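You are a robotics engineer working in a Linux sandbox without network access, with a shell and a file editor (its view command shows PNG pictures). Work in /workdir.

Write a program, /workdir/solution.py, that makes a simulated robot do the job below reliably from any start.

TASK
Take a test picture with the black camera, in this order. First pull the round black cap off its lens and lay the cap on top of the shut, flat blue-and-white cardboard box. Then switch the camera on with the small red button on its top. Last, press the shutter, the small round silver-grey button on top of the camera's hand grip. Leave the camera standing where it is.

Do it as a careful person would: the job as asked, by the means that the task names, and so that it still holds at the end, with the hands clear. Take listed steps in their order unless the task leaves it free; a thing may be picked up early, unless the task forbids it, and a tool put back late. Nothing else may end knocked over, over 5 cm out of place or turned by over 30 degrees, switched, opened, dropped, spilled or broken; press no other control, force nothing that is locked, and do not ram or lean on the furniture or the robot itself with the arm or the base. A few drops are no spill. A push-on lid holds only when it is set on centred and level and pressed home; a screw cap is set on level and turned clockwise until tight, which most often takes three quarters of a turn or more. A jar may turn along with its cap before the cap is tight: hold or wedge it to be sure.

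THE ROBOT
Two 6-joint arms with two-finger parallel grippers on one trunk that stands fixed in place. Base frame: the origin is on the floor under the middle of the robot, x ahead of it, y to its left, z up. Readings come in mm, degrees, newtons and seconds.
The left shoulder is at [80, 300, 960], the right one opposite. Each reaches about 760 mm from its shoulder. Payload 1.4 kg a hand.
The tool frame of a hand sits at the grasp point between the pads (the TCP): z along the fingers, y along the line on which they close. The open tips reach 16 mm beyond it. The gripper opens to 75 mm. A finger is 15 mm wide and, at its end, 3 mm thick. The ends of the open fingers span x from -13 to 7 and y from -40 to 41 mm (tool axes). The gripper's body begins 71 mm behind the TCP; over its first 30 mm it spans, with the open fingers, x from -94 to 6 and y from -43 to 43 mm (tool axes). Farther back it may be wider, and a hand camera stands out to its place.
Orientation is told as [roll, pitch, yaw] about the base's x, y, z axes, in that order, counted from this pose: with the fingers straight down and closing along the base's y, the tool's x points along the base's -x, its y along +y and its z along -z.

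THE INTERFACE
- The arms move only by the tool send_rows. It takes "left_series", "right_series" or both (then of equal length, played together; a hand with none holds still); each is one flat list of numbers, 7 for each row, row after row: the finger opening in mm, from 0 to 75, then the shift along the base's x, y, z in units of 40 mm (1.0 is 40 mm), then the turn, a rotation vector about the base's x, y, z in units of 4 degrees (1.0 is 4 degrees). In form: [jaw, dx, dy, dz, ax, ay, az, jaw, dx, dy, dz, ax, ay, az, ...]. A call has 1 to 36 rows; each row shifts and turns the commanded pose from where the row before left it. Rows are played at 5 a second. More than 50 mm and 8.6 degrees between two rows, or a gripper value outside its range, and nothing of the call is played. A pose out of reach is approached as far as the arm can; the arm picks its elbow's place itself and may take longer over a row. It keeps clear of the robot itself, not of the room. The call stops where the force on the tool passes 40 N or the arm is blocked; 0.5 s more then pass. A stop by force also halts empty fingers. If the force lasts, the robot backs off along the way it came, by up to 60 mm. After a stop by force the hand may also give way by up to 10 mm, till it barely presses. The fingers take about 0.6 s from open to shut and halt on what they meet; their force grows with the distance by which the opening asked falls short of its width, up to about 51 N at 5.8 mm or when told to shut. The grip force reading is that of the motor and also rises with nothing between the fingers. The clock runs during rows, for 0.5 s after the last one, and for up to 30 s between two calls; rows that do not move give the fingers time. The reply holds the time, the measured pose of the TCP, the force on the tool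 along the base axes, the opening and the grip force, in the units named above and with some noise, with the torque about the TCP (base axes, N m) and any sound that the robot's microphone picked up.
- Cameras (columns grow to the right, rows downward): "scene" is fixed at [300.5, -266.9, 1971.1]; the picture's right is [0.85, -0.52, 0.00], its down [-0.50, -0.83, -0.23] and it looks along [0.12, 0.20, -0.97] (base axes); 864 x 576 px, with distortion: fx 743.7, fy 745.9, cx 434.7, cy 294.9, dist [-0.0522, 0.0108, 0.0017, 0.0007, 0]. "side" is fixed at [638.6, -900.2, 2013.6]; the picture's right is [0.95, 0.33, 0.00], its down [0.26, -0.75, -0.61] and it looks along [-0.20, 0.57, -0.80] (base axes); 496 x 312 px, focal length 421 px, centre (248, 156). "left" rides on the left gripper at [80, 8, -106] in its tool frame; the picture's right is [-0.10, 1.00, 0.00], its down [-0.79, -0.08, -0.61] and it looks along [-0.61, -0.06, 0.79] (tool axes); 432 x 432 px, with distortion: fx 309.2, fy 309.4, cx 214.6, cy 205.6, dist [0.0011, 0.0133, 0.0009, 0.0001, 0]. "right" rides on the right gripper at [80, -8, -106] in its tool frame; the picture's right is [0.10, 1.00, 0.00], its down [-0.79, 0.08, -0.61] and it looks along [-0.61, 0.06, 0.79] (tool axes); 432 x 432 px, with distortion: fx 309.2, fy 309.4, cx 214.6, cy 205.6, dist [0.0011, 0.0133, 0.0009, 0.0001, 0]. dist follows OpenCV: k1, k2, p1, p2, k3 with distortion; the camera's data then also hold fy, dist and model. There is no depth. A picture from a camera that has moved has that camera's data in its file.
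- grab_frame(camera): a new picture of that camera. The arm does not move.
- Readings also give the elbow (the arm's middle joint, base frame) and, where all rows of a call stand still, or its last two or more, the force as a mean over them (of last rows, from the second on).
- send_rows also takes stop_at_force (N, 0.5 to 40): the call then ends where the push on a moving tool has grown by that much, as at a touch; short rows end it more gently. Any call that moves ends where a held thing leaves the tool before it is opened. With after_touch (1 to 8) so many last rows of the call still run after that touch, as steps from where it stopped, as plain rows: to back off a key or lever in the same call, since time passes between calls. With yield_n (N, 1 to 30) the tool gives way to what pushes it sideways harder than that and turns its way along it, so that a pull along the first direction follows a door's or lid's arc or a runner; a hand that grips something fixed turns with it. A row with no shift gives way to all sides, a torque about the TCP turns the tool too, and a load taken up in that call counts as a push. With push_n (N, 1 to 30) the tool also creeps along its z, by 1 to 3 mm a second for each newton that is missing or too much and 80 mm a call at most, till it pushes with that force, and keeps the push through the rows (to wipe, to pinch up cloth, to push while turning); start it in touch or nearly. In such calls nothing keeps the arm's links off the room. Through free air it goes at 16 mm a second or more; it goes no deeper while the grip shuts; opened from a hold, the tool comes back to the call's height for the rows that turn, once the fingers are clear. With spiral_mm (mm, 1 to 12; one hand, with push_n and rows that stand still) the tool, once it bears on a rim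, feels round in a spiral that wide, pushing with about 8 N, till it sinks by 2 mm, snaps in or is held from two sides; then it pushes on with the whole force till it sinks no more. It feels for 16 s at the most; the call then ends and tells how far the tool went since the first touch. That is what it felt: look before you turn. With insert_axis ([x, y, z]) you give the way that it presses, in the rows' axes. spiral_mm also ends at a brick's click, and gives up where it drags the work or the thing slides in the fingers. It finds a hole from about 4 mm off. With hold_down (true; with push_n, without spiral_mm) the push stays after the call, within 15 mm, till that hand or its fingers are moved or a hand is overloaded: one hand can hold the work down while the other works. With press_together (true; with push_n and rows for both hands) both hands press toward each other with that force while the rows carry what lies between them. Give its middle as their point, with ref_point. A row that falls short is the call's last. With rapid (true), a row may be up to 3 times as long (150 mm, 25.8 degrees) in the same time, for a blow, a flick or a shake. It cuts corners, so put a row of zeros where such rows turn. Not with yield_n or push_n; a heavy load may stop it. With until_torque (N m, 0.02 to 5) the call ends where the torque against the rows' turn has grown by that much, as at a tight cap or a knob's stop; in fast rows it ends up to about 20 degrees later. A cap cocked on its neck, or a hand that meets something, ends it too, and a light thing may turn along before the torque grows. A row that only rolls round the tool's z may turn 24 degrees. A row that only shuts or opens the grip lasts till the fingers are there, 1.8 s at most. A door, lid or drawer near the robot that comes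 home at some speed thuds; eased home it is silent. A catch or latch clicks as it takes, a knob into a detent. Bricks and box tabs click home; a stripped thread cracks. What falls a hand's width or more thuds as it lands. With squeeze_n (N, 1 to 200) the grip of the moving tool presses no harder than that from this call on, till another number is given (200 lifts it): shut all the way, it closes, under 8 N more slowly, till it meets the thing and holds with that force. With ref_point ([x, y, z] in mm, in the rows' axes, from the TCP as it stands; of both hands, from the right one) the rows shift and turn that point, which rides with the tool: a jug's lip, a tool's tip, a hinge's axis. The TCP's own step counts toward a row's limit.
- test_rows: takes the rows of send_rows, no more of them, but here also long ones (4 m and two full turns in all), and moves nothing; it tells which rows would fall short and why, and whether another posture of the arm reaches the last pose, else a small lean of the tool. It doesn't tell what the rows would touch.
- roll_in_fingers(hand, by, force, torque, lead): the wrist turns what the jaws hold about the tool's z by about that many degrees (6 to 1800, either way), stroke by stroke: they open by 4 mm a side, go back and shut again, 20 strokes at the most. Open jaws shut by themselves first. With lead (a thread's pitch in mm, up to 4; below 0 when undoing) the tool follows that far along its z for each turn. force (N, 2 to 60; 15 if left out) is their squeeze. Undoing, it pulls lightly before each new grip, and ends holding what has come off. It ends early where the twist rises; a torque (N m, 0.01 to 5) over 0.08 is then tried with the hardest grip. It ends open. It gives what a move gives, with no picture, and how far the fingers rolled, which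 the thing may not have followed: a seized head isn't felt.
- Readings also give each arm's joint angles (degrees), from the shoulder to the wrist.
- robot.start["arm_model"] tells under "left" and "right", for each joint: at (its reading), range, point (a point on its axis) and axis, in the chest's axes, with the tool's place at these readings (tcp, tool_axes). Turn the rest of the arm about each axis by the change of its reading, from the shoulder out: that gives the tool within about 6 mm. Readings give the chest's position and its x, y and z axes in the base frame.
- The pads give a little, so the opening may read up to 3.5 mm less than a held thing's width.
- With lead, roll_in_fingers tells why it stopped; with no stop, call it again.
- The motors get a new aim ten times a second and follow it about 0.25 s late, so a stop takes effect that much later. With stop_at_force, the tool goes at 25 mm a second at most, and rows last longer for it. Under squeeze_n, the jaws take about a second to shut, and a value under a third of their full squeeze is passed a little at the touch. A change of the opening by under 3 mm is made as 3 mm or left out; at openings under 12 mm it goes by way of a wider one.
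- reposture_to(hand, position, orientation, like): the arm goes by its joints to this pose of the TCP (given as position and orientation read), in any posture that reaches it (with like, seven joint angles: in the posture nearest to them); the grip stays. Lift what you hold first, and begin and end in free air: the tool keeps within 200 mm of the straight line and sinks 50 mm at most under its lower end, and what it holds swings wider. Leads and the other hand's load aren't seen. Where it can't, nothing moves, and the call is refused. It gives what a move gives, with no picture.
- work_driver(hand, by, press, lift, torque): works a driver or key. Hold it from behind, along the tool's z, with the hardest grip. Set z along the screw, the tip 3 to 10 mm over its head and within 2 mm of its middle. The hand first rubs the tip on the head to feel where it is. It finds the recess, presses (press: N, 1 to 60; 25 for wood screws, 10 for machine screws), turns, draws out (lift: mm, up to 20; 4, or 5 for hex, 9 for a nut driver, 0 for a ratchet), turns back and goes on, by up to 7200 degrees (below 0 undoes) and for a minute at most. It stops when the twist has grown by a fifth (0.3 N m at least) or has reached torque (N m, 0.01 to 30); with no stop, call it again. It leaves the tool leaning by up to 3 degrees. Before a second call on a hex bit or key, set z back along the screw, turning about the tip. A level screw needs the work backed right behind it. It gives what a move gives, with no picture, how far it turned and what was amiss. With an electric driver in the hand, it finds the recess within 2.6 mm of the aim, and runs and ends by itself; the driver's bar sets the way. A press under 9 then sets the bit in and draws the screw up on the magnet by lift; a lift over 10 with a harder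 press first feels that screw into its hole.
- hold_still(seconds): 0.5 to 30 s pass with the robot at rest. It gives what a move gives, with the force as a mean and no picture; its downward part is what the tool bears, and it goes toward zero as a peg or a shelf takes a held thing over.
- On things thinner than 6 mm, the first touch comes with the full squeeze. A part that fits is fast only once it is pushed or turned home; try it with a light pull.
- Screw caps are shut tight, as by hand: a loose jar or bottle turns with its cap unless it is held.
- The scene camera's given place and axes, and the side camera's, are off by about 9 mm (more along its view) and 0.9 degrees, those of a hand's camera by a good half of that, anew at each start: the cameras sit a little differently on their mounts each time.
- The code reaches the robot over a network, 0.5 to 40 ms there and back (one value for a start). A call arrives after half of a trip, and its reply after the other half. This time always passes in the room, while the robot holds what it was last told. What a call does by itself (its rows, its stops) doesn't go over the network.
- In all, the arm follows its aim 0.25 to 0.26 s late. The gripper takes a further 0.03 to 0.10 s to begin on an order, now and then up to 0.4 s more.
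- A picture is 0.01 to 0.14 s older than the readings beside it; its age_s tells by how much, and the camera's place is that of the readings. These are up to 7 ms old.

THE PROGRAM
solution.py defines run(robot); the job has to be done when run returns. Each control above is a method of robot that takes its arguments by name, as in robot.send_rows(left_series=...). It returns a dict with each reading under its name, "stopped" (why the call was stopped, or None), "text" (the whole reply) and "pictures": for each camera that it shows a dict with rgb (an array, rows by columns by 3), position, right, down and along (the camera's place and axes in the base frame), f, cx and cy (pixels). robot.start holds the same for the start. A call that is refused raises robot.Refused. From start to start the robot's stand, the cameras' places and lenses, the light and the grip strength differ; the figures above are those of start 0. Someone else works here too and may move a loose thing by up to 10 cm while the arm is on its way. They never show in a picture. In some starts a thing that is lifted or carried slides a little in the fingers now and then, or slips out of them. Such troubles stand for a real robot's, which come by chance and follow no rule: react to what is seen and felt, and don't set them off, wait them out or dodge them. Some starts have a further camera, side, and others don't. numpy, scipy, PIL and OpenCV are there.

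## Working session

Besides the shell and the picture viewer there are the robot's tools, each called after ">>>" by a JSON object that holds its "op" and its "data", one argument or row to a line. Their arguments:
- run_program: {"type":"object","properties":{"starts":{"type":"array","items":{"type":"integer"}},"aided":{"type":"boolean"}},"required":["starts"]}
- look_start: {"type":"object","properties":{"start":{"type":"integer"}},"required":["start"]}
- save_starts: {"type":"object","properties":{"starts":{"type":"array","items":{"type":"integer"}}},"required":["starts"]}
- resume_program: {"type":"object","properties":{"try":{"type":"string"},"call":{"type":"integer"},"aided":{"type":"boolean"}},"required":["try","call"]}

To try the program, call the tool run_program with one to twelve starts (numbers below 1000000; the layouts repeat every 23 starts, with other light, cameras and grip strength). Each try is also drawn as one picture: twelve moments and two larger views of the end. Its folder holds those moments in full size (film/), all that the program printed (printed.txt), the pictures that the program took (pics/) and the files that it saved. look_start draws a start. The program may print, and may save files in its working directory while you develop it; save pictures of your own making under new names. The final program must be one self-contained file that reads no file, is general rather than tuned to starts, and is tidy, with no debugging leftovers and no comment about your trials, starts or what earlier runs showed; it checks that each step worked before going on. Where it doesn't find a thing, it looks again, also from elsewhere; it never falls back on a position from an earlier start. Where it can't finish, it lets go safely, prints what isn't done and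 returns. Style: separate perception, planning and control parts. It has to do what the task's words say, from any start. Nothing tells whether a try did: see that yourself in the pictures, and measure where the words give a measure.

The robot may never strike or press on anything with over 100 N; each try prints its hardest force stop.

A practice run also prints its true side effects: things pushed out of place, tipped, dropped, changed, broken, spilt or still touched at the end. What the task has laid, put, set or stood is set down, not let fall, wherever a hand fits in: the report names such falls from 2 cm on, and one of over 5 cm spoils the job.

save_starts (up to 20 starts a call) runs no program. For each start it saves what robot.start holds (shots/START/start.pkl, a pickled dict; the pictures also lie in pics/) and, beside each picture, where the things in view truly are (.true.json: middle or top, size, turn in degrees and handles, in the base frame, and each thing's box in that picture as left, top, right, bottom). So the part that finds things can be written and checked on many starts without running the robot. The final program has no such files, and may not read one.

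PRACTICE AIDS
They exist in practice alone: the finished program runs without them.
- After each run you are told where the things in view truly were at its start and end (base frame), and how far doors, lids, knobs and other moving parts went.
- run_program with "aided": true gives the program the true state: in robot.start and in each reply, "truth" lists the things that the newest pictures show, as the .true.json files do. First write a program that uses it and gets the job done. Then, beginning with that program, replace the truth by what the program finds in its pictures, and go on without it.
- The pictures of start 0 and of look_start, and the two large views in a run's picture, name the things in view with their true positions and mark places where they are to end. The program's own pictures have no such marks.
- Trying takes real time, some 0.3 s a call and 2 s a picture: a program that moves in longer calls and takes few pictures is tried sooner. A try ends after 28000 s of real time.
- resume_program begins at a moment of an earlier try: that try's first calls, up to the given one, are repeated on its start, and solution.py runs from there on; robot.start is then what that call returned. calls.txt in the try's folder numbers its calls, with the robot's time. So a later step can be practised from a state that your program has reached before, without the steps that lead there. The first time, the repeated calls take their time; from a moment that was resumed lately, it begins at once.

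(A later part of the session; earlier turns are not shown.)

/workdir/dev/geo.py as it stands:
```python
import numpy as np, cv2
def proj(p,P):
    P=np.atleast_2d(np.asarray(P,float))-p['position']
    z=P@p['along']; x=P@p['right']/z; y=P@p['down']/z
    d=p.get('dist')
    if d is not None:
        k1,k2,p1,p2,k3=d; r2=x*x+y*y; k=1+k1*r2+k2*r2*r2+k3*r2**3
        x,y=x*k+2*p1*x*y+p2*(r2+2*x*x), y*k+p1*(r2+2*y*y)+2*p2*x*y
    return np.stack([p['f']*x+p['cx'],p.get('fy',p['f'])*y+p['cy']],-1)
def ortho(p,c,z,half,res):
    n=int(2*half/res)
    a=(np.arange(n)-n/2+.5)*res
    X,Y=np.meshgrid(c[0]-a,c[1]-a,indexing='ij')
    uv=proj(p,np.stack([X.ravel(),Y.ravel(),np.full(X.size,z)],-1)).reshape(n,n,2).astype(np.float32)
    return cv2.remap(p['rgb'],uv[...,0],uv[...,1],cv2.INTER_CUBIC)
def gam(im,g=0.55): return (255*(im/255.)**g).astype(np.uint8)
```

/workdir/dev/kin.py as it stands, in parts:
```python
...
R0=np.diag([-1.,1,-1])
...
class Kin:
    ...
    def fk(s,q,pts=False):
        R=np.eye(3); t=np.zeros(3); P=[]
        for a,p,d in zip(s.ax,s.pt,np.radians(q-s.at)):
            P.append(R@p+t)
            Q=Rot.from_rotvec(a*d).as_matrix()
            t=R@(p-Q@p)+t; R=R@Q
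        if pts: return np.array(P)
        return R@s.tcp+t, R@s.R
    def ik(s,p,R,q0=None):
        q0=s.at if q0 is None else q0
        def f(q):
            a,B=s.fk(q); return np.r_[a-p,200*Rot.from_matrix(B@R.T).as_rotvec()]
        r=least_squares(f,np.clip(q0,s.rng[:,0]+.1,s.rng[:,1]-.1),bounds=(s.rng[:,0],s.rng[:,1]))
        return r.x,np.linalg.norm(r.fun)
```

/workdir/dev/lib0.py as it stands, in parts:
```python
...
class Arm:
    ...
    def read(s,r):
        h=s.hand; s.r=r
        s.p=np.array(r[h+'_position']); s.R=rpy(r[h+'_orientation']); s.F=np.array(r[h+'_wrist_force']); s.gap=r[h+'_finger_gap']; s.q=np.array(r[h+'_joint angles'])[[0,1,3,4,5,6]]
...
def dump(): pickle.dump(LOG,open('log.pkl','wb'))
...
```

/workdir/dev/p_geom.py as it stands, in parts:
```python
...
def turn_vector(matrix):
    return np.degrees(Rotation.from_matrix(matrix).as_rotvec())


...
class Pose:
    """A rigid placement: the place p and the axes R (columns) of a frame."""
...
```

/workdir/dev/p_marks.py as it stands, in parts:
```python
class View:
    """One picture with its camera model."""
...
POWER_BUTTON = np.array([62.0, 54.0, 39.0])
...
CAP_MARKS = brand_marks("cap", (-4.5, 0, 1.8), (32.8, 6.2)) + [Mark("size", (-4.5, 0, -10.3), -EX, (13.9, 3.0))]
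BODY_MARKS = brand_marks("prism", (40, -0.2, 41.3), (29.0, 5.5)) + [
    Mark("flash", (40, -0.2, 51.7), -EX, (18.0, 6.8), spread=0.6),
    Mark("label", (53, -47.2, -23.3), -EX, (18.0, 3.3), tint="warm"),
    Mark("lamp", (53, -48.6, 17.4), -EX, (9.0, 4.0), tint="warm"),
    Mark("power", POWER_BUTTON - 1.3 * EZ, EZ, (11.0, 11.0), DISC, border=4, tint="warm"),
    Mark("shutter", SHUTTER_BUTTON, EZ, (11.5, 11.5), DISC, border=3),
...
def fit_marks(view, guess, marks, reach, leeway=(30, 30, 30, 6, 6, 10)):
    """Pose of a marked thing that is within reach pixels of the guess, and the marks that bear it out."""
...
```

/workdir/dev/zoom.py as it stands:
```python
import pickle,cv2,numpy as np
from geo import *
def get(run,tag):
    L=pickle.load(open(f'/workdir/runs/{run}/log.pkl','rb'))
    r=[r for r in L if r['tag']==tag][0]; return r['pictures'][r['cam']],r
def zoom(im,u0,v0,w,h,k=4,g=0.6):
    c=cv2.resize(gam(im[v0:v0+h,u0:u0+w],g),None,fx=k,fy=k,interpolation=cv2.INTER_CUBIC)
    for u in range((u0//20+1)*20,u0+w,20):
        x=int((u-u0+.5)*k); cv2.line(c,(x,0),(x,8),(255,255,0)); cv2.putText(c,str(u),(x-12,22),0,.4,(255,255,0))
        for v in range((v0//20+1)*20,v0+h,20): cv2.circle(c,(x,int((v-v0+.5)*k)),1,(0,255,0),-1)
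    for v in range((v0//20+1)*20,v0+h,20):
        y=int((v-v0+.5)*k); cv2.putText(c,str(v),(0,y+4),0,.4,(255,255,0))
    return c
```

>>> {"op": "run_program", "data": {
  "starts": [1,2,3,5],
  "aided": true
}}

```text
start 1: the program ran to its end; ended at 93 s after 127 calls; force stops 0; side effects: none; picture: runs/005_start1/film.png
truly, at the start (base frame, mm): lens focus ring middle [457.0, -62.0, 937.0], turned to 0.0 degrees (shut 0.0, open 90.0); camera box middle [544.0, -464.0, 918.0], turned -104.0 degrees; shutter button middle [474.0, -8.0, 973.0], slid to -0.0 (shut 0.0, open 2.0); soak button middle [377.0, -309.0, 754.0], slid to -0.0 (shut 0.0, open 2.0); hot button middle [377.0, -272.0, 754.0], slid to -0.0 (shut 0.0, open 2.0); rinse button middle [377.0, -346.0, 754.0], slid to -0.0 (shut 0.0, open 2.0); start button middle [377.0, -389.0, 756.0], slid to -0.0 (shut 0.0, open 2.0); washer power button middle [377.0, -426.0, 768.0], slid to -0.0 (shut 0.0, open 2.0); latte mug middle [471.0, -257.0, 964.0], turned 166.0 degrees; program dial middle [369.0, -511.0, 771.0], turned to 0.0 degrees (shut 0.0, open 324.0); soap drawer middle [442.0, -96.0, 791.0], slid to 0.0 (shut 0.0, open 190.0); tea mug middle [541.0, -202.0, 954.0], turned 167.0 degrees; lens cap middle [435.0, -62.0, 937.0], turned -90.0 degrees; camera box lid middle [544.0, -464.0, 939.0], turned to -0.0 degrees (shut 0.0, open 150.0); mode dial middle [512.0, -104.0, 978.0], turned to 0.0 degrees (shut 0.0, open 200.0); camera middle [501.0, -60.0, 948.0], turned -90.0 degrees
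truly, at the end (base frame, mm): lens focus ring middle [457.0, -62.0, 937.0], turned to 0.0 degrees (shut 0.0, open 90.0); camera box middle [544.0, -464.0, 918.0], turned -104.0 degrees; camera power button middle [497.0, -8.0, 973.0], slid to -0.0 (shut 0.0, open 2.0); shutter button middle [474.0, -8.0, 973.0], slid to -0.0 (shut 0.0, open 2.0); camera battery middle [524.0, -11.0, 962.0], turned -90.0 degrees; camera middle [501.0, -60.0, 948.0], turned -90.0 degrees; mode dial middle [512.0, -104.0, 978.0], turned to 0.0 degrees (shut 0.0, open 200.0); lens cap middle [435.0, -62.0, 937.0], turned -90.0 degrees; latte mug middle [471.0, -257.0, 964.0], turned 166.0 degrees; tumbler middle [670.0, 10.0, 946.0], turned -90.0 degrees; tea mug middle [541.0, -202.0, 954.0], turned 167.0 degrees; soap drawer middle [442.0, -96.0, 791.0], slid to 0.0 (shut 0.0, open 190.0); camera box lid middle [544.0, -464.0, 939.0], turned to -0.0 degrees (shut 0.0, open 150.0); drink bottle middle [800.0, -172.0, 1018.0], turned -70.0 degrees; cereal bowl middle [840.0, -5.0, 934.0], turned -90.0 degrees; bottle cap middle [800.0, -172.0, 1122.0], turned -70.0 degrees
truly, parts that move: lens focus ring turns from 0 (shut) to 90 (open) degrees: 0 at the start, 0 to 0 on the way, 0 at the end; shutter button slides from 0 (shut) to 2 (open) mm: -0 at the start, -0 to -0 on the way, -0 at the end; soak button slides from 0 (shut) to 2 (open) mm: -0 at the start, -0 to -0 on the way, -0 at the end; hot button slides from 0 (shut) to 2 (open) mm: -0 at the start, -0 to -0 on the way, -0 at the end; rinse button slides from 0 (shut) to 2 (open) mm: -0 at the start, -0 to -0 on the way, -0 at the end; start button slides from 0 (shut) to 2 (open) mm: -0 at the start, -0 to -0 on the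 way, -0 at the end; washer power button slides from 0 (shut) to 2 (open) mm: -0 at the start, -0 to -0 on the way, -0 at the end; program dial turns from 0 (shut) to 324 (open) degrees: 0 at the start, 0 to 0 on the way, 0 at the end
.4] gap 25.1 0.1 q [ 47.3 -28.6 118.3  28.5 133.5  20.2]
right t 10.8 cmd [ 340. -150. 1120.] err [-0.4  0.8 -1.7] rot err [-0.1  0.2  0. ] F [-0.3 -1.3  0.1] gap 0.0 43.9 q [ 47.4 -28.3 118.3  28.5 133.6  20.5]
right t 12.7 cmd [ 330. -250. 1090.] err [-0.8 -0.3 -3.2] rot err [-0.2 -0.1 -0.1] F [-3.8 -2.1 -5.8] gap 75.0 0.0 q [ 12.6 -12.8  93.2  70.1  96.5  11. ]
left t 14.3 cmd [ 290.  300. 1000.] err [ 0.8  1.  -5. ] rot err [ 0.   0.7 -0.1] F [-0.7 -0.1 -2.7] gap 75.0 0.1 q [-0.1  1.4 99.9 79.6 90.1 -0.3]
left t 16.0 cmd [ 330.  250. 1090.] err [-0.7 -1.3 -0.3] rot err [ 0.   0.5 -0.2] F [-1.4  2.8 -4.3] gap 75.0 0.1 q [ 12.8 -12.   91.7  71.3  96.2  11. ]
left t 18.1 cmd [ 340.  150. 1120.] err [ 0.9 -1.1  3.1] rot err [-0.5 -0.5  0.1] F [ 2.6 -1.2  2.5] gap 75.0 0.1 q [ 47.4 -28.4 117.9  28.  133.9  20.4]
left t 19.4 cmd [ 340.  150. 1120.] err [-0.4  0.2  0.5] rot err [ 0.1 -0.5 -0. ] F [ 1.6 -1.5  2.6] gap 75.0 0.1 q [ 47.5 -28.7 118.6  27.8 134.1  20. ]
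left t 20.8 cmd [ 340.  150. 1120.] err [-0.3  0.7  0.3] rot err [ 0.1 -0.5  0.1] F [ 0.2 -0.8  0.7] gap 49.9 0.1 q [ 47.4 -28.8 118.7  27.8 134.   19.9]
left t 22.1 cmd [ 340.  150. 1120.] err [-0.6  0.7 -0.1] rot err [0.2 0.1 0.2] F [-1.8 -0.3 -1.2] gap 25.1 0.1 q [ 47.3 -28.4 118.   28.9 133.8  20.4]
left t 23.5 cmd [ 340.  150. 1120.] err [-0.7  0.2 -0.1] rot err [ 0.2  0.2 -0. ] F [-1.1  1.1 -1.6] gap 0.0 43.5 q [ 47.4 -28.4 118.   28.8 133.8  20.4]
left t 25.4 cmd [ 330.  250. 1090.] err [-0.2 -1.1 -0.3] rot err [-0.4 -0.1  0.3] F [-4.5  0.3 -5.3] gap 75.0 0.0 q [ 12.6 -12.4  92.3  70.7  96.1  11.5]
right t 27.7 cmd [ 375.  -62. 1047.] err [-0.2 -4.5  0.9] rot err [-0.3  1.   0.1] F [-3.4 -4.2 -2.2] gap 75.0 0.0 q [ 45.3   3.8  91.7  50.3 119.7  35.8]
right t 29.4 cmd [365. -62. 942.] err [6.  3.5 4.2] rot err [ 1.  -0.9  0. ] F [-0.9 -1.2  2.3] gap 75.0 0.1 q [ 55.    0.5 138.  -17.6 140.4  25.9]
right t 58.5 cmd [ 365.  -62. 1047.] err [-2.6 -0.5 -5.7] rot err [-0.9  0.1  0.5] F [-5.4 -5.1 -3.7] gap 75.0 0.1 q [ 47.9   2.3  95.1  49.  121.9  37.3]
right t 60.6 cmd [ 330. -250. 1090.] err [ 5.5 -0.2 -2.6] rot err [-0.2  0.6 -0.6] F [-2.   0.8 -4.7] gap 75.0 0.1 q [ 12.3 -10.9  91.4  70.7  96.4  11.2]
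left t 63.2 cmd [ 435.   38. 1077.] err [-0.5  1.9  1.8] rot err [-0.   0.1  0.2] F [-5.5  6.  -5.7] gap 75.0 0.0 q [36.9 23.7 56.6 65.9 99.6 14.2]
left t 64.7 cmd [ 485.   -8. 1022.] err [-2.8  2.3  0.3] rot err [ 0.2  0.5 -0.4] F [-5.5  5.3 -2.9] gap 75.0 0.0 q [37.8 39.1 45.8 61.8 99.8 14.5]

start 2: the program ran to its end; ended at 94 s after 127 calls; force stops 0; side effects: none; picture: runs/005_start2/film.png
truly, at the start (base frame, mm): lens focus ring middle [457.0, -12.0, 937.0], turned to 0.0 degrees (shut 0.0, open 90.0); camera box middle [544.0, -414.0, 918.0], turned -104.0 degrees; camera power button middle [497.0, 42.0, 973.0], slid to -0.0 (shut 0.0, open 2.0); shutter button middle [474.0, 42.0, 973.0], slid to -0.0 (shut 0.0, open 2.0); rinse button middle [377.0, -296.0, 754.0], slid to -0.0 (shut 0.0, open 2.0); start button middle [377.0, -339.0, 756.0], slid to -0.0 (shut 0.0, open 2.0); soak button middle [377.0, -259.0, 754.0], slid to -0.0 (shut 0.0, open 2.0); hot button middle [377.0, -222.0, 754.0], slid to -0.0 (shut 0.0, open 2.0); program dial middle [369.0, -461.0, 771.0], turned to 0.0 degrees (shut 0.0, open 324.0); latte mug middle [471.0, -207.0, 964.0], turned 166.0 degrees; camera box lid middle [544.0, -414.0, 939.0], turned to -0.0 degrees (shut 0.0, open 150.0); tea mug middle [541.0, -152.0, 954.0], turned 167.0 degrees; soap drawer middle [442.0, -46.0, 791.0], slid to 0.0 (shut 0.0, open 190.0); lens cap middle [435.0, -12.0, 937.0], turned -90.0 degrees; mode dial middle [512.0, -54.0, 978.0], turned to 0.0 degrees (shut 0.0, open 200.0); camera battery middle [524.0, 39.0, 962.0], turned -90.0 degrees
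truly, at the end (base frame, mm): lens focus ring middle [457.0, -12.0, 937.0], turned to 0.0 degrees (shut 0.0, open 90.0); camera box middle [544.0, -414.0, 918.0], turned -104.0 degrees; camera power button middle [497.0, 42.0, 973.0], slid to -0.0 (shut 0.0, open 2.0); shutter button middle [474.0, 42.0, 973.0], slid to -0.0 (shut 0.0, open 2.0); camera battery middle [525.0, 39.0, 962.0], turned -90.0 degrees; camera middle [501.0, -10.0, 948.0], turned -90.0 degrees; lens cap middle [435.0, -12.0, 937.0], turned -90.0 degrees; mode dial middle [512.0, -54.0, 978.0], turned to 0.0 degrees (shut 0.0, open 200.0); tumbler middle [670.0, 60.0, 946.0], turned -90.0 degrees; latte mug middle [471.0, -207.0, 964.0], turned 166.0 degrees; tea mug middle [541.0, -152.0, 954.0], turned 167.0 degrees; soap drawer middle [442.0, -46.0, 791.0], slid to 0.0 (shut 0.0, open 190.0); camera box lid middle [544.0, -414.0, 939.0], turned to -0.0 degrees (shut 0.0, open 150.0); drink bottle middle [800.0, -122.0, 1018.0], turned -70.0 degrees; cereal bowl middle [840.0, 45.0, 934.0], turned -90.0 degrees; bottle cap middle [800.0, -122.0, 1122.0], turned -70.0 degrees
truly, parts that move: lens focus ring turns from 0 (shut) to 90 (open) degrees: 0 at the start, 0 to 0 on the way, 0 at the end; camera power button slides from 0 (shut) to 2 (open) mm: -0 at the start, -0 to -0 on the way, -0 at the end; shutter button slides from 0 (shut) to 2 (open) mm: -0 at the start, -0 to -0 on the way, -0 at the end; rinse button slides from 0 (shut) to 2 (open) mm: -0 at the start, -0 to -0 on the way, -0 at the end; start button slides from 0 (shut) to 2 (open) mm: -0 at the start, -0 to -0 on the way, -0 at the end; soak button slides from 0 (shut) to 2 (open) mm: -0 at the start, -0 to -0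 on the way, -0 at the end; hot button slides from 0 (shut) to 2 (open) mm: -0 at the start, -0 to -0 on the way, -0 at the end; program dial turns from 0 (shut) to 324 (open) degrees: 0 at the start, 0 to 0 on the way, 0 at the end
0.7 -0.2] gap 25.1 0.1 q [ 47.2 -28.4 118.4  28.4 133.6  20.2]
right t 10.9 cmd [ 340. -150. 1120.] err [0.1 0.1 1.5] rot err [ 0.2 -0.1 -0. ] F [-0.8 -2.  -2.4] gap 0.0 43.4 q [ 47.2 -28.4 117.9  28.5 133.6  20.5]
right t 12.9 cmd [ 330. -250. 1090.] err [-0.1  2.   0.5] rot err [ 0.5 -0.4 -0.1] F [-0.4  1.8 -0.8] gap 74.9 0.1 q [ 12.7 -12.7  92.4  70.4  96.   11.3]
left t 14.4 cmd [ 290.  300. 1000.] err [-1.6  0.4 -3.7] rot err [0.  0.8 0. ] F [-2.8 -0.1 -4.2] gap 74.9 0.1 q [  0.2   0.5 100.5  79.4  90.3  -0.3]
left t 16.1 cmd [ 330.  250. 1090.] err [-1.5 -0.7 -0.8] rot err [-0.1  0.4 -0.2] F [-2.  -0.3 -3.4] gap 74.9 0.1 q [ 12.6 -12.3  92.2  71.1  96.   10.9]
left t 18.3 cmd [ 340.  150. 1120.] err [ 3.3 -2.   3.7] rot err [-0.1 -0.9  0.2] F [ 1.4 -0.6  2.8] gap 74.9 0.1 q [ 47.3 -27.9 117.8  27.3 134.1  19.8]
left t 19.6 cmd [ 340.  150. 1120.] err [0.6 1.2 1. ] rot err [ 0.3 -0.2  0.3] F [0.3 0.8 0.2] gap 74.9 0.0 q [ 47.2 -28.4 118.1  28.3 134.1  20. ]
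left t 21.0 cmd [ 340.  150. 1120.] err [-0.1  0.5  1.6] rot err [-0.4 -0.4 -0. ] F [ 0.9 -1.5  1.3] gap 50.2 0.0 q [ 47.1 -28.9 118.4  28.  133.5  20.2]
left t 22.4 cmd [ 340.  150. 1120.] err [-1.2  0.5 -0.3] rot err [-0.2 -0.  -0.1] F [-0.3  0.2  0.1] gap 25.1 0.1 q [ 47.2 -28.8 118.4  28.5 133.5  20.4]
left t 23.7 cmd [ 340.  150. 1120.] err [-1.  -0.2 -1.2] rot err [ 0.   0.2 -0.1] F [ 0.4  2.  -1.4] gap 0.0 43.5 q [ 47.3 -28.6 118.4  28.5 133.5  20.4]
left t 25.7 cmd [ 330.  250. 1090.] err [ 0.  -0.8 -1.4] rot err [ 0.1 -0.2  0.1] F [-4.7 -0.4 -7. ] gap 74.9 0.1 q [ 12.8 -12.5  92.7  70.3  96.5  11.1]
right t 28.4 cmd [ 375.  -12. 1047.] err [-2.4 -4.3  0.5] rot err [-0.3  0.7  0.2] F [ 1.2 -1.   0.9] gap 74.9 0.1 q [ 51.3  12.5  81.6  54.6 123.1  41.5]
right t 30.1 cmd [365. -12. 942.] err [4.2 4.  4.8] rot err [ 1.1 -0.5  0. ] F [ 1.1 -0.4  2.5] gap 74.9 0.1 q [ 60.1   8.8 127.2 -11.1 144.4  30.8]
right t 59.9 cmd [ 365.  -12. 1047.] err [-2.9 -0.9 -0.6] rot err [ 0.  -0.3  0.2] F [-4.2 -6.3 -4.4] gap 74.9 0.0 q [ 53.1  11.   84.   53.6 124.5  42.9]
right t 62.4 cmd [ 330. -250. 1090.] err [ 4.8  2.2 -5.2] rot err [-0.1  0.5 -0.3] F [ 1.4  0.8 -0.6] gap 74.9 0.0 q [ 12.8 -11.2  92.3  70.1  96.5  11.5]
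left t 64.5 cmd [ 435.   88. 1077.] err [-0.5  4.1  2.6] rot err [0.2 0.3 0.3] F [-4.9  4.4 -4.3] gap 74.9 0.0 q [30.6 16.2 66.9 62.8 96.2  8.9]
left t 66.1 cmd [ 485.   42. 1022.] err [-1.7 -1.3  2.1] rot err [-0.  -0.  -0.6] F [-6.   3.7 -3.2] gap 74.9 0.1 q [32.9 29.7 61.  55.  97.  10.1]

start 3: the program ran to its end; ended at 95 s after 127 calls; force stops 0; side effects: none; picture: runs/005_start3/film.png
truly, at the start (base frame, mm): lens focus ring middle [407.0, 38.0, 937.0], turned to 0.0 degrees (shut 0.0, open 90.0); camera box middle [494.0, -364.0, 918.0], turned -104.0 degrees; camera power button middle [447.0, 92.0, 973.0], slid to -0.0 (shut 0.0, open 2.0); shutter button middle [424.0, 92.0, 973.0], slid to -0.0 (shut 0.0, open 2.0); washer power button middle [327.0, -326.0, 768.0], slid to -0.0 (shut 0.0, open 2.0); start button middle [327.0, -289.0, 756.0], slid to -0.0 (shut 0.0, open 2.0); rinse button middle [327.0, -246.0, 754.0], slid to -0.0 (shut 0.0, open 2.0); program dial middle [319.0, -411.0, 771.0], turned to 0.0 degrees (shut 0.0, open 324.0); soak button middle [327.0, -209.0, 754.0], slid to -0.0 (shut 0.0, open 2.0); hot button middle [327.0, -172.0, 754.0], slid to -0.0 (shut 0.0, open 2.0); latte mug middle [421.0, -157.0, 964.0], turned 166.0 degrees; camera box lid middle [494.0, -364.0, 939.0], turned to -0.0 degrees (shut 0.0, open 150.0); lens cap middle [385.0, 38.0, 937.0], turned -90.0 degrees; camera battery middle [474.0, 89.0, 962.0], turned -90.0 degrees; tea mug middle [491.0, -102.0, 954.0], turned 167.0 degrees; camera middle [451.0, 40.0, 948.0], turned -90.0 degrees
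truly, at the end (base frame, mm): lens focus ring middle [407.0, 38.0, 937.0], turned to 0.0 degrees (shut 0.0, open 90.0); camera box middle [494.0, -364.0, 918.0], turned -104.0 degrees; camera power button middle [447.0, 92.0, 973.0], slid to -0.0 (shut 0.0, open 2.0); shutter button middle [424.0, 92.0, 973.0], slid to -0.0 (shut 0.0, open 2.0); camera battery middle [474.0, 89.0, 962.0], turned -90.0 degrees; camera middle [451.0, 40.0, 948.0], turned -90.0 degrees; mode dial middle [462.0, -4.0, 978.0], turned to 0.0 degrees (shut 0.0, open 200.0); lens cap middle [385.0, 38.0, 937.0], turned -90.0 degrees; latte mug middle [421.0, -157.0, 964.0], turned 166.0 degrees; tumbler middle [620.0, 110.0, 946.0], turned -90.0 degrees; tea mug middle [491.0, -102.0, 954.0], turned 167.0 degrees; soap drawer middle [392.0, 4.0, 791.0], slid to 0.0 (shut 0.0, open 190.0); camera box lid middle [494.0, -364.0, 939.0], turned to -0.0 degrees (shut 0.0, open 150.0); fryer timer dial middle [656.0, -304.0, 1192.0], turned to 0.0 degrees (shut 0.0, open 300.0); drink bottle middle [750.0, -72.0, 1018.0], turned -70.0 degrees; left heat dial middle [662.0, -196.0, 1192.0], turned to 0.0 degrees (shut 0.0, open 300.0)
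truly, parts that move: lens focus ring turns from 0 (shut) to 90 (open) degrees: 0 at the start, 0 to 0 on the way, 0 at the end; camera power button slides from 0 (shut) to 2 (open) mm: -0 at the start, -0 to -0 on the way, -0 at the end; shutter button slides from 0 (shut) to 2 (open) mm: -0 at the start, -0 to -0 on the way, -0 at the end; washer power button slides from 0 (shut) to 2 (open) mm: -0 at the start, -0 to -0 on the way, -0 at the end; start button slides from 0 (shut) to 2 (open) mm: -0 at the start, -0 to -0 on the way, -0 at the end; rinse button slides from 0 (shut) to 2 (open) mm: -0 at the start, -0 to -0 on the way, -0 at the end; program dial turns from 0 (shut) to 324 (open) degrees: 0 at the start, 0 to 0 on the way, 0 at the end; soak button slides from 0 (shut) to 2 (open) mm: -0 at the start, -0 to -0 on the way, -0 at the end
4 -2.  -0.9] gap 25.0 0.1 q [ 47.3 -28.5 118.3  28.5 133.7  20.3]
right t 10.9 cmd [ 340. -150. 1120.] err [ 0.5 -0.4 -1.3] rot err [-0.   0.2 -0.2] F [-0.2 -1.4 -2.4] gap 0.0 42.4 q [ 47.1 -28.3 118.2  28.5 133.5  20.5]
right t 12.9 cmd [ 330. -250. 1090.] err [0.3 2.4 1.8] rot err [ 0.5 -0.5 -0.2] F [-3.8 -0.4 -6.4] gap 75.0 0.0 q [ 12.8 -12.5  92.   70.6  96.   11.5]
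left t 14.4 cmd [ 290.  300. 1000.] err [-1.2 -0.4 -4.7] rot err [0.  0.9 0.1] F [-0.2 -1.  -3.6] gap 75.0 0.0 q [ -0.1   0.9 100.4  79.5  89.6  -0.2]
left t 16.2 cmd [ 330.  250. 1090.] err [-0.5 -0.7  0.9] rot err [ 0.3  0.6 -0.6] F [ 0.   1.3 -2.5] gap 75.0 0.1 q [ 12.7 -11.7  91.3  71.6  96.2  10.5]
left t 18.3 cmd [ 340.  150. 1120.] err [2.7 0.8 4.2] rot err [-0.5 -1.2 -0.1] F [ 1.3 -2.1  2.7] gap 75.0 0.1 q [ 46.8 -28.9 118.7  26.5 133.4  19.3]
left t 19.6 cmd [ 340.  150. 1120.] err [-0.7  0.1 -0.2] rot err [ 0.1 -0.4  0.2] F [ 0.2  1.8 -0.6] gap 75.0 0.0 q [ 47.6 -28.7 118.7  27.9 134.3  20.1]
left t 21.0 cmd [ 340.  150. 1120.] err [-0.5  0.9 -1.5] rot err [ 0.2 -0.   0.2] F [-1.   2.4 -2. ] gap 49.9 0.1 q [ 47.3 -28.6 118.6  28.3 134.   20.3]
left t 22.4 cmd [ 340.  150. 1120.] err [ 0.2 -0.8 -0.5] rot err [-0.   0.3  0. ] F [-1.7  0.9 -3. ] gap 25.0 0.1 q [ 47.2 -28.1 117.9  28.7 133.5  20.6]
left t 23.8 cmd [ 340.  150. 1120.] err [ 0.3 -0.7  1.2] rot err [-0.2 -0.  -0.1] F [ 0.4 -1.  -0.5] gap 0.0 42.1 q [ 47.2 -28.3 117.9  28.4 133.5  20.4]
left t 25.8 cmd [ 330.  250. 1090.] err [-0.2  0.3 -0.3] rot err [ 0.2 -0.5  0.3] F [-2.9 -1.3 -2.8] gap 75.0 0.0 q [ 12.7 -12.9  92.7  70.3  96.7  11.2]
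right t 28.8 cmd [ 325.   38. 1047.] err [ 0.5 -1.7  2.2] rot err [0.1 0.4 0.1] F [ 1.1 -1.6 -1.6] gap 75.0 0.1 q [ 61.8  18.4  72.7  63.7 128.2  53. ]
right t 30.5 cmd [315.  38. 942.] err [0.6 3.  4. ] rot err [ 0.9  0.1 -0.3] F [-1.1  0.9  2.7] gap 75.0 0.0 q [ 71.4  14.4 116.6   7.7 152.8  46.4]
right t 60.3 cmd [ 315.   38. 1047.] err [-1.4 -1.9 -1.4] rot err [-0.4 -0.8  0.1] F [-1.9 -6.1 -3.3] gap 75.0 0.1 q [ 63.9  17.2  75.5  63.3 130.2  54.7]
right t 63.2 cmd [ 330. -250. 1090.] err [ 3.   1.4 -4.8] rot err [ 0.1  0.7 -0.6] F [ 0.7  1.9 -1.2] gap 75.0 0.1 q [ 12.6 -11.4  92.3  70.5  96.3  11.6]
left t 65.0 cmd [ 385.  138. 1077.] err [-1.9  3.3  0.7] rot err [0.4 0.7 0.1] F [1.2 0.7 1.1] gap 75.0 0.1 q [27.4  0.4 85.5 60.2 94.3  6.2]
left t 66.5 cmd [ 435.   92. 1022.] err [-1.2  0.2 -1.4] rot err [-0.1  0.4 -0.7] F [-3.1  2.5 -2. ] gap 75.0 0.0 q [30.3 12.6 85.3 47.8 95.3  8.1]

start 5: the program ran to its end; ended at 93 s after 127 calls; force stops 0; side effects: none; picture: runs/005_start5/film.png
truly, at the start (base frame, mm): lens focus ring middle [457.0, -12.0, 937.0], turned to 0.0 degrees (shut 0.0, open 90.0); camera box middle [544.0, -414.0, 918.0], turned -104.0 degrees; camera power button middle [497.0, 42.0, 973.0], slid to -0.0 (shut 0.0, open 2.0); shutter button middle [474.0, 42.0, 973.0], slid to -0.0 (shut 0.0, open 2.0); rinse button middle [377.0, -296.0, 754.0], slid to -0.0 (shut 0.0, open 2.0); start button middle [377.0, -339.0, 756.0], slid to -0.0 (shut 0.0, open 2.0); washer power button middle [377.0, -376.0, 768.0], slid to -0.0 (shut 0.0, open 2.0); soak button middle [377.0, -259.0, 754.0], slid to -0.0 (shut 0.0, open 2.0); hot button middle [377.0, -222.0, 754.0], slid to -0.0 (shut 0.0, open 2.0); program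 dial middle [369.0, -461.0, 771.0], turned to 0.0 degrees (shut 0.0, open 324.0); latte mug middle [471.0, -207.0, 964.0], turned 166.0 degrees; camera box lid middle [544.0, -414.0, 939.0], turned to -0.0 degrees (shut 0.0, open 150.0); tea mug middle [541.0, -152.0, 954.0], turned 167.0 degrees; soap drawer middle [442.0, -46.0, 791.0], slid to 0.0 (shut 0.0, open 190.0); lens cap middle [435.0, -12.0, 937.0], turned -90.0 degrees; mode dial middle [512.0, -54.0, 978.0], turned to 0.0 degrees (shut 0.0, open 200.0)
truly, at the end (base frame, mm): lens focus ring middle [457.0, -12.0, 937.0], turned to 0.0 degrees (shut 0.0, open 90.0); camera box middle [544.0, -414.0, 918.0], turned -104.0 degrees; camera power button middle [497.0, 42.0, 973.0], slid to -0.0 (shut 0.0, open 2.0); shutter button middle [474.0, 42.0, 973.0], slid to -0.0 (shut 0.0, open 2.0); camera battery middle [525.0, 39.0, 962.0], turned -90.0 degrees; camera middle [501.0, -10.0, 948.0], turned -90.0 degrees; mode dial middle [512.0, -54.0, 978.0], turned to 0.0 degrees (shut 0.0, open 200.0); lens cap middle [435.0, -12.0, 937.0], turned -90.0 degrees; tumbler middle [670.0, 60.0, 946.0], turned -90.0 degrees; latte mug middle [471.0, -207.0, 964.0], turned 166.0 degrees; tea mug middle [541.0, -152.0, 954.0], turned 167.0 degrees; soap drawer middle [442.0, -46.0, 791.0], slid to 0.0 (shut 0.0, open 190.0); camera box lid middle [544.0, -414.0, 939.0], turned to -0.0 degrees (shut 0.0, open 150.0); drink bottle middle [800.0, -122.0, 1018.0], turned -70.0 degrees; cereal bowl middle [840.0, 45.0, 934.0], turned -90.0 degrees; bottle cap middle [800.0, -122.0, 1122.0], turned -70.0 degrees
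truly, parts that move: lens focus ring turns from 0 (shut) to 90 (open) degrees: 0 at the start, 0 to 0 on the way, 0 at the end; camera power button slides from 0 (shut) to 2 (open) mm: -0 at the start, -0 to -0 on the way, -0 at the end; shutter button slides from 0 (shut) to 2 (open) mm: -0 at the start, -0 to -0 on the way, -0 at the end; rinse button slides from 0 (shut) to 2 (open) mm: -0 at the start, -0 to -0 on the way, -0 at the end; start button slides from 0 (shut) to 2 (open) mm: -0 at the start, -0 to -0 on the way, -0 at the end; washer power button slides from 0 (shut) to 2 (open) mm: -0 at the start, -0 to -0 on the way, -0 at the end; soak button slides from 0 (shut) to 2 (open) mm: -0 at the start, -0 to -0 on the way, -0 at the end; hot button slides from 0 (shut) to 2 (open) mm: -0 at the start, -0 to -0 on the way, -0 at the end
4] F [0.6 1.9 3. ] gap 25.0 0.0 q [ 47.2 -28.8 118.7  28.1 133.2  20.3]
right t 10.8 cmd [ 340. -150. 1120.] err [-1.1 -0.7 -3.1] rot err [-0.1  0.3  0.1] F [-0.2 -2.  -1.8] gap 0.0 43.8 q [ 47.3 -28.6 118.7  28.5 133.6  20.5]
right t 12.9 cmd [ 330. -250. 1090.] err [0.  0.8 0.9] rot err [-0.2 -0.1 -0.2] F [-0.7 -0.3 -0.4] gap 75.1 0.1 q [ 12.9 -12.3  91.8  71.   96.7  11.4]
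left t 14.5 cmd [ 290.  300. 1000.] err [-0.7 -0.7 -5.1] rot err [ 0.   0.7 -0.1] F [-0.3  0.5 -2.4] gap 75.1 0.0 q [  0.5   0.7 100.6  79.2  90.3  -0.3]
left t 16.2 cmd [ 330.  250. 1090.] err [-2.9  0.   0.4] rot err [ 0.1  0.7 -0.1] F [-2.2  1.6 -3.6] gap 75.1 0.0 q [ 12.7 -12.2  91.6  71.9  96.2  11. ]
left t 18.3 cmd [ 340.  150. 1120.] err [3.9 0.5 5.2] rot err [-0.3 -1.   0. ] F [ 1.6 -3.8  4.6] gap 75.1 0.1 q [ 46.6 -28.4 117.9  27.1 133.4  19.3]
left t 19.6 cmd [ 340.  150. 1120.] err [ 0.8 -0.7  1.8] rot err [-0.  -0.7 -0.3] F [ 1.1 -0.6  0.6] gap 75.1 0.0 q [ 47.3 -28.6 118.5  27.3 133.7  19.6]
left t 21.0 cmd [ 340.  150. 1120.] err [0.1 0.1 0. ] rot err [-0.1 -0.2  0. ] F [ 1.  -0.9  1.3] gap 50.0 0.1 q [ 47.3 -28.6 118.5  28.  133.7  20.2]
left t 22.3 cmd [ 340.  150. 1120.] err [-1.2  1.9 -3.2] rot err [0.6 0.7 0.1] F [-1.6  1.8 -2.1] gap 25.0 0.0 q [ 47.1 -28.4 118.3  29.3 133.5  20.4]
left t 23.7 cmd [ 340.  150. 1120.] err [-0.1  0.1 -1. ] rot err [0.  0.2 0.1] F [-0.8  0.7  0.4] gap 0.0 43.4 q [ 47.2 -28.4 118.3  28.5 133.5  20.4]
left t 25.9 cmd [ 330.  250. 1090.] err [ 0.2 -1.5  3.5] rot err [-0.4 -0.6  0.6] F [ 0.5 -1.5  1.3] gap 74.7 0.1 q [ 12.8 -12.5  91.5  71.   96.4  11.8]
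right t 28.4 cmd [ 375.  -12. 1047.] err [-2.4 -3.  -0.9] rot err [-0.1  0.4  0.1] F [-0.6 -3.6 -1.2] gap 75.1 0.1 q [ 51.5  12.5  82.   54.  123.4  41.7]
right t 30.1 cmd [365. -12. 942.] err [3.1 4.4 6.8] rot err [ 1.  -0.4 -0.1] F [-0.6 -2.4  2.3] gap 75.1 0.1 q [ 60.3   8.7 126.7 -10.1 144.7  31.1]
right t 59.4 cmd [ 365.  -12. 1047.] err [-2.9 -1.7 -2.4] rot err [-0.8 -0.4 -0.1] F [-4.1 -4.7 -4.9] gap 75.1 0.0 q [ 53.4  11.5  83.7  54.2 125.3  43.2]
right t 61.9 cmd [ 330. -250. 1090.] err [ 1.9  2.1 -3.1] rot err [ 0.2  0.5 -0.4] F [-0.3  0.2 -4. ] gap 75.1 0.1 q [ 12.9 -11.6  92.1  70.6  96.4  11.7]
left t 64.0 cmd [ 435.   88. 1077.] err [-1.7  1.  -1.6] rot err [0.3 0.4 0.1] F [-6.   4.7 -5.1] gap 74.7 0.0 q [31.  16.1 68.  61.9 96.4  9.2]
left t 65.6 cmd [ 485.   42. 1022.] err [0. 2. 1.] rot err [ 0.2  0.6 -0.7] F [-9.4  6.3 -5.1] gap 74.7 0.1 q [32.4 30.2 60.1 55.8 96.6  9.7]
```

```bash
cd /workdir/dev; cat > t_id.py <<'E'
import sys,pickle,time
exec(open('p_geom.py').read()); exec(open('p_marks.py').read())
from kin import Kin
np.set_printoptions(precision=2,suppress=True,linewidth=200)
org={1:[435,-62,937.],2:[435,-12,937.],3:[385,38,937.],5:[435,-12,937.]}
def jac(K,q):
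    p,R=K.fk(q); J=np.zeros((6,6))
    for j in range(6):
        d=np.zeros(6); d[j]=.01; a,B=K.fk(q+d); J[:,j]=np.r_[(a-p)/1000,np.radians(turn_vector(B@R.T))]/np.radians(.01)
    return J
OUT={}
for s,o in org.items():
    L=pickle.load(open(f'../runs/005_start{s}/log.pkl','rb')); st=L[0]['start']
    for h in('right','left'):
        K=Kin(st,h); D=[r for r in L if r['tag']=='id' and r['cam']==h]
        P=np.array([r['state'][h][0] for r in D]); Rs=[r['state'][h][1] for r in D]
        c0=np.mean([p-r['cmd'][0] for p,r in zip(P,D)],0); R0=Rotation.from_matrix([r['cmd'][1].T@R for R,r in zip(Rs,D)]).mean().as_matrix()
        q=np.array([K.ik(p,R,r['state'][h][2])[0] for p,R,r in zip(P,Rs,D)])
        c=np.array([K.ik(c0+r['cmd'][0],r['cmd'][1]@R0,r['state'][h][2])[0] for r in D])
        tau=np.array([jac(K,qq).T@r['F'] for qq,r in zip(q,D)])
        e=c-q
        print(s,h,'fk err',np.abs(q-[r['state'][h][2] for r in D]).max(0))
        print('   kp',np.array([-np.polyfit(np.radians(e[:,j]),tau[:,j],1)[0] for j in range(6)]),'corr',np.array([np.corrcoef(e[:,j],tau[:,j])[0,1] for j in range(6)]))
        dq=np.diff(q,axis=0); 
        print('   band',np.array([(np.mean(e[1:,j][dq[:,j]>.3])-np.mean(e[1:,j][dq[:,j]<-.3]))/2 for j in range(6)]),'sd',np.array([np.std(e[1:,j][dq[:,j]>.3]) for j in range(6)]),'tau0',tau.mean(0))
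        F=[fit_marks(View(r['pictures'][h]),Pose(o),CAP_MARKS+BODY_MARKS,70) for r in D]
        ok=np.array([len(f[1])>=4 for f in F]); ref=np.zeros(3) if h=='right' else POWER_BUTTON
        X=np.array([np.r_[f[0](ref)-ref-o,turn_vector(f[0].R)] for f in F])
        print('   obj',ok.sum(),X[ok].mean(0),'sd',X[ok].std(0))
        OUT[s,h]=dict(q=q,c=c,tau=tau,X=X,ok=ok)
pickle.dump(OUT,open('id.pkl','wb'))
E
python3 t_id.py 2>&1 | grep -v -i warn
```

```text
1 right fk err [0.09 0.12 0.13 0.2  0.17 0.16]
   kp [ 41.52  43.53  83.59 -11.08  -7.89   4.05] corr [-0.43 -0.64 -0.85  0.29  0.2  -0.33]
   band [0.25 0.36 0.42 0.37 0.35 0.36] sd [0.22 0.15 0.27 0.27 0.32 0.29] tau0 [ 0.02  0.08 -0.01 -0.   -0.05  0.01]
   obj 23 [10.75  2.34 -7.19 -1.27  2.31  0.35] sd [0.83 0.85 0.47 0.14 0.1  0.15]
1 left fk err [0.08 0.29 0.58 0.34 0.09 0.08]
   kp [ 15.2  -25.38  43.29 -66.4   -0.25   7.06] corr [-0.15  0.36 -0.35  0.4   0.01 -0.43]
   band [0.19 0.71 0.16 0.08 0.27 0.25] sd [0.12 0.32 0.67 0.35 0.07 0.11] tau0 [-0.11  0.17  0.14  0.08  0.02 -0.  ]
   obj 24 [ 0.7  14.97 -6.49 -0.52  1.21 -2.66] sd [0.88 0.81 0.66 0.1  0.19 0.14]
2 right fk err [0.08 0.13 0.1  0.16 0.14 0.14]
   kp [46.67 34.12 87.55 -8.99 -2.18  4.72] corr [-0.33 -0.62 -0.84  0.27  0.04 -0.28]
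   band [0.19 0.55 0.43 0.47 0.27 0.27] sd [0.06 0.07 0.15 0.38 0.21 0.28] tau0 [-0.01  0.08  0.06  0.03 -0.03 -0.01]
   obj 24 [ 9.48 -9.67 -8.08 -4.96  0.57 -1.39] sd [1.15 0.82 0.53 0.09 0.15 0.22]
2 left fk err [0.08 0.14 0.23 0.13 0.13 0.08]
   kp [  49.22  -40.39  103.12 -101.54   -5.69    6.78] corr [-0.51  0.56 -0.78  0.69  0.33 -0.52]
   band [0.19 0.8  0.39 0.32 0.26 0.26] sd [0.08 0.29 0.56 0.24 0.22 0.14] tau0 [-0.01  0.03 -0.12 -0.14  0.01  0.01]
   obj 24 [  4.35 -12.13   6.79  -2.41  -2.85  -2.13] sd [0.76 1.1  0.78 0.09 0.13 0.25]
3 right fk err [0.07 0.09 0.13 0.34 0.13 0.18]
   kp [  3.35  19.16  80.75 -18.58  -6.07   3.92] corr [-0.01 -0.47 -0.77  0.43  0.11 -0.15]
   band [0.13 0.62 0.45 0.31 0.31 0.15] sd [0.07 0.04 0.28 0.43 0.12 0.27] tau0 [ 0.05  0.13  0.03 -0.01 -0.08  0.01]
   obj 24 [ 5.59  1.82  5.81  1.86 -0.65 -1.92] sd [0.84 0.81 0.32 0.09 0.11 0.18]
3 left fk err [0.08 0.16 0.17 0.12 0.11 0.09]
   kp [ 67.65 -35.61 131.88 -85.77 -14.37  10.17] corr [-0.59  0.5  -0.78  0.49  0.65 -0.68]
   band [0.16 0.52 0.38 0.19 0.33 0.18] sd [0.07 0.13 0.21 0.21 0.12 0.13] tau0 [ 0.06  0.13  0.12  0.03 -0.02  0.01]
   obj 24 [ 7.45 -2.71 -2.67  0.42 -1.17 -1.74] sd [0.65 1.05 0.75 0.13 0.08 0.27]
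5 right fk err [0.12 0.11 0.14 0.24 0.13 0.11]
   kp [  5.33  37.78  81.45 -15.46  -2.35   3.  ] corr [-0.04 -0.61 -0.84  0.44  0.06 -0.21]
   band [0.19 0.49 0.5  0.26 0.41 0.3 ] sd [0.14 0.08 0.23 0.66 0.26 0.32] tau0 [ 0.04  0.06 -0.04 -0.02 -0.06  0.  ]
   obj 22 [ 14.29  -6.08 -11.05  -5.83   1.11  -1.02] sd [0.84 0.78 0.78 0.13 0.18 0.18]
5 left fk err [0.11 0.2  0.36 0.25 0.12 0.12]
   kp [ 44.29 -40.24  95.25 -71.23  -6.5    5.83] corr [-0.43  0.63 -0.73  0.48  0.35 -0.54]
   band [0.17 0.83 0.51 0.41 0.33 0.37] sd [0.09 0.18 0.49 0.24 0.16 0.08] tau0 [ 0.03  0.12 -0.06 -0.11 -0.01  0.01]
   obj 24 [ 4.3  -0.07 -1.94 -1.01 -0.06 -2.35] sd [0.72 0.8  0.53 0.1  0.18 0.32]
```

```bash
cd /workdir/dev; python3 -c "
from zoom import *; from mont import mont
L=pickle.load(open('../runs/005_start2/log.pkl','rb'))
g={(r['cam'],r['tag']):r['pictures'][r['cam']]['rgb'] for r in L}
a=[zoom(g['right','g75'],0,140,432,230,2),zoom(g['right','g25'],0,140,432,230,2),zoom(g['left','g75'],0,140,432,230,2),zoom(g['left','g0'],0,140,432,230,2)]
b=[zoom(g['right','g75'],90,145,54,57,8),zoom(g['right','g75'],270,155,54,57,8),zoom(g['right','g25'],150,145,54,57,8),zoom(g['right','g0'],180,150,54,57,8)]
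cv2.imwrite('z.png',np.vstack([np.hstack(a[:2]),np.hstack(a[2:]),np.hstack(b)])[:,:,::-1])"
```

```text
(no output)
```

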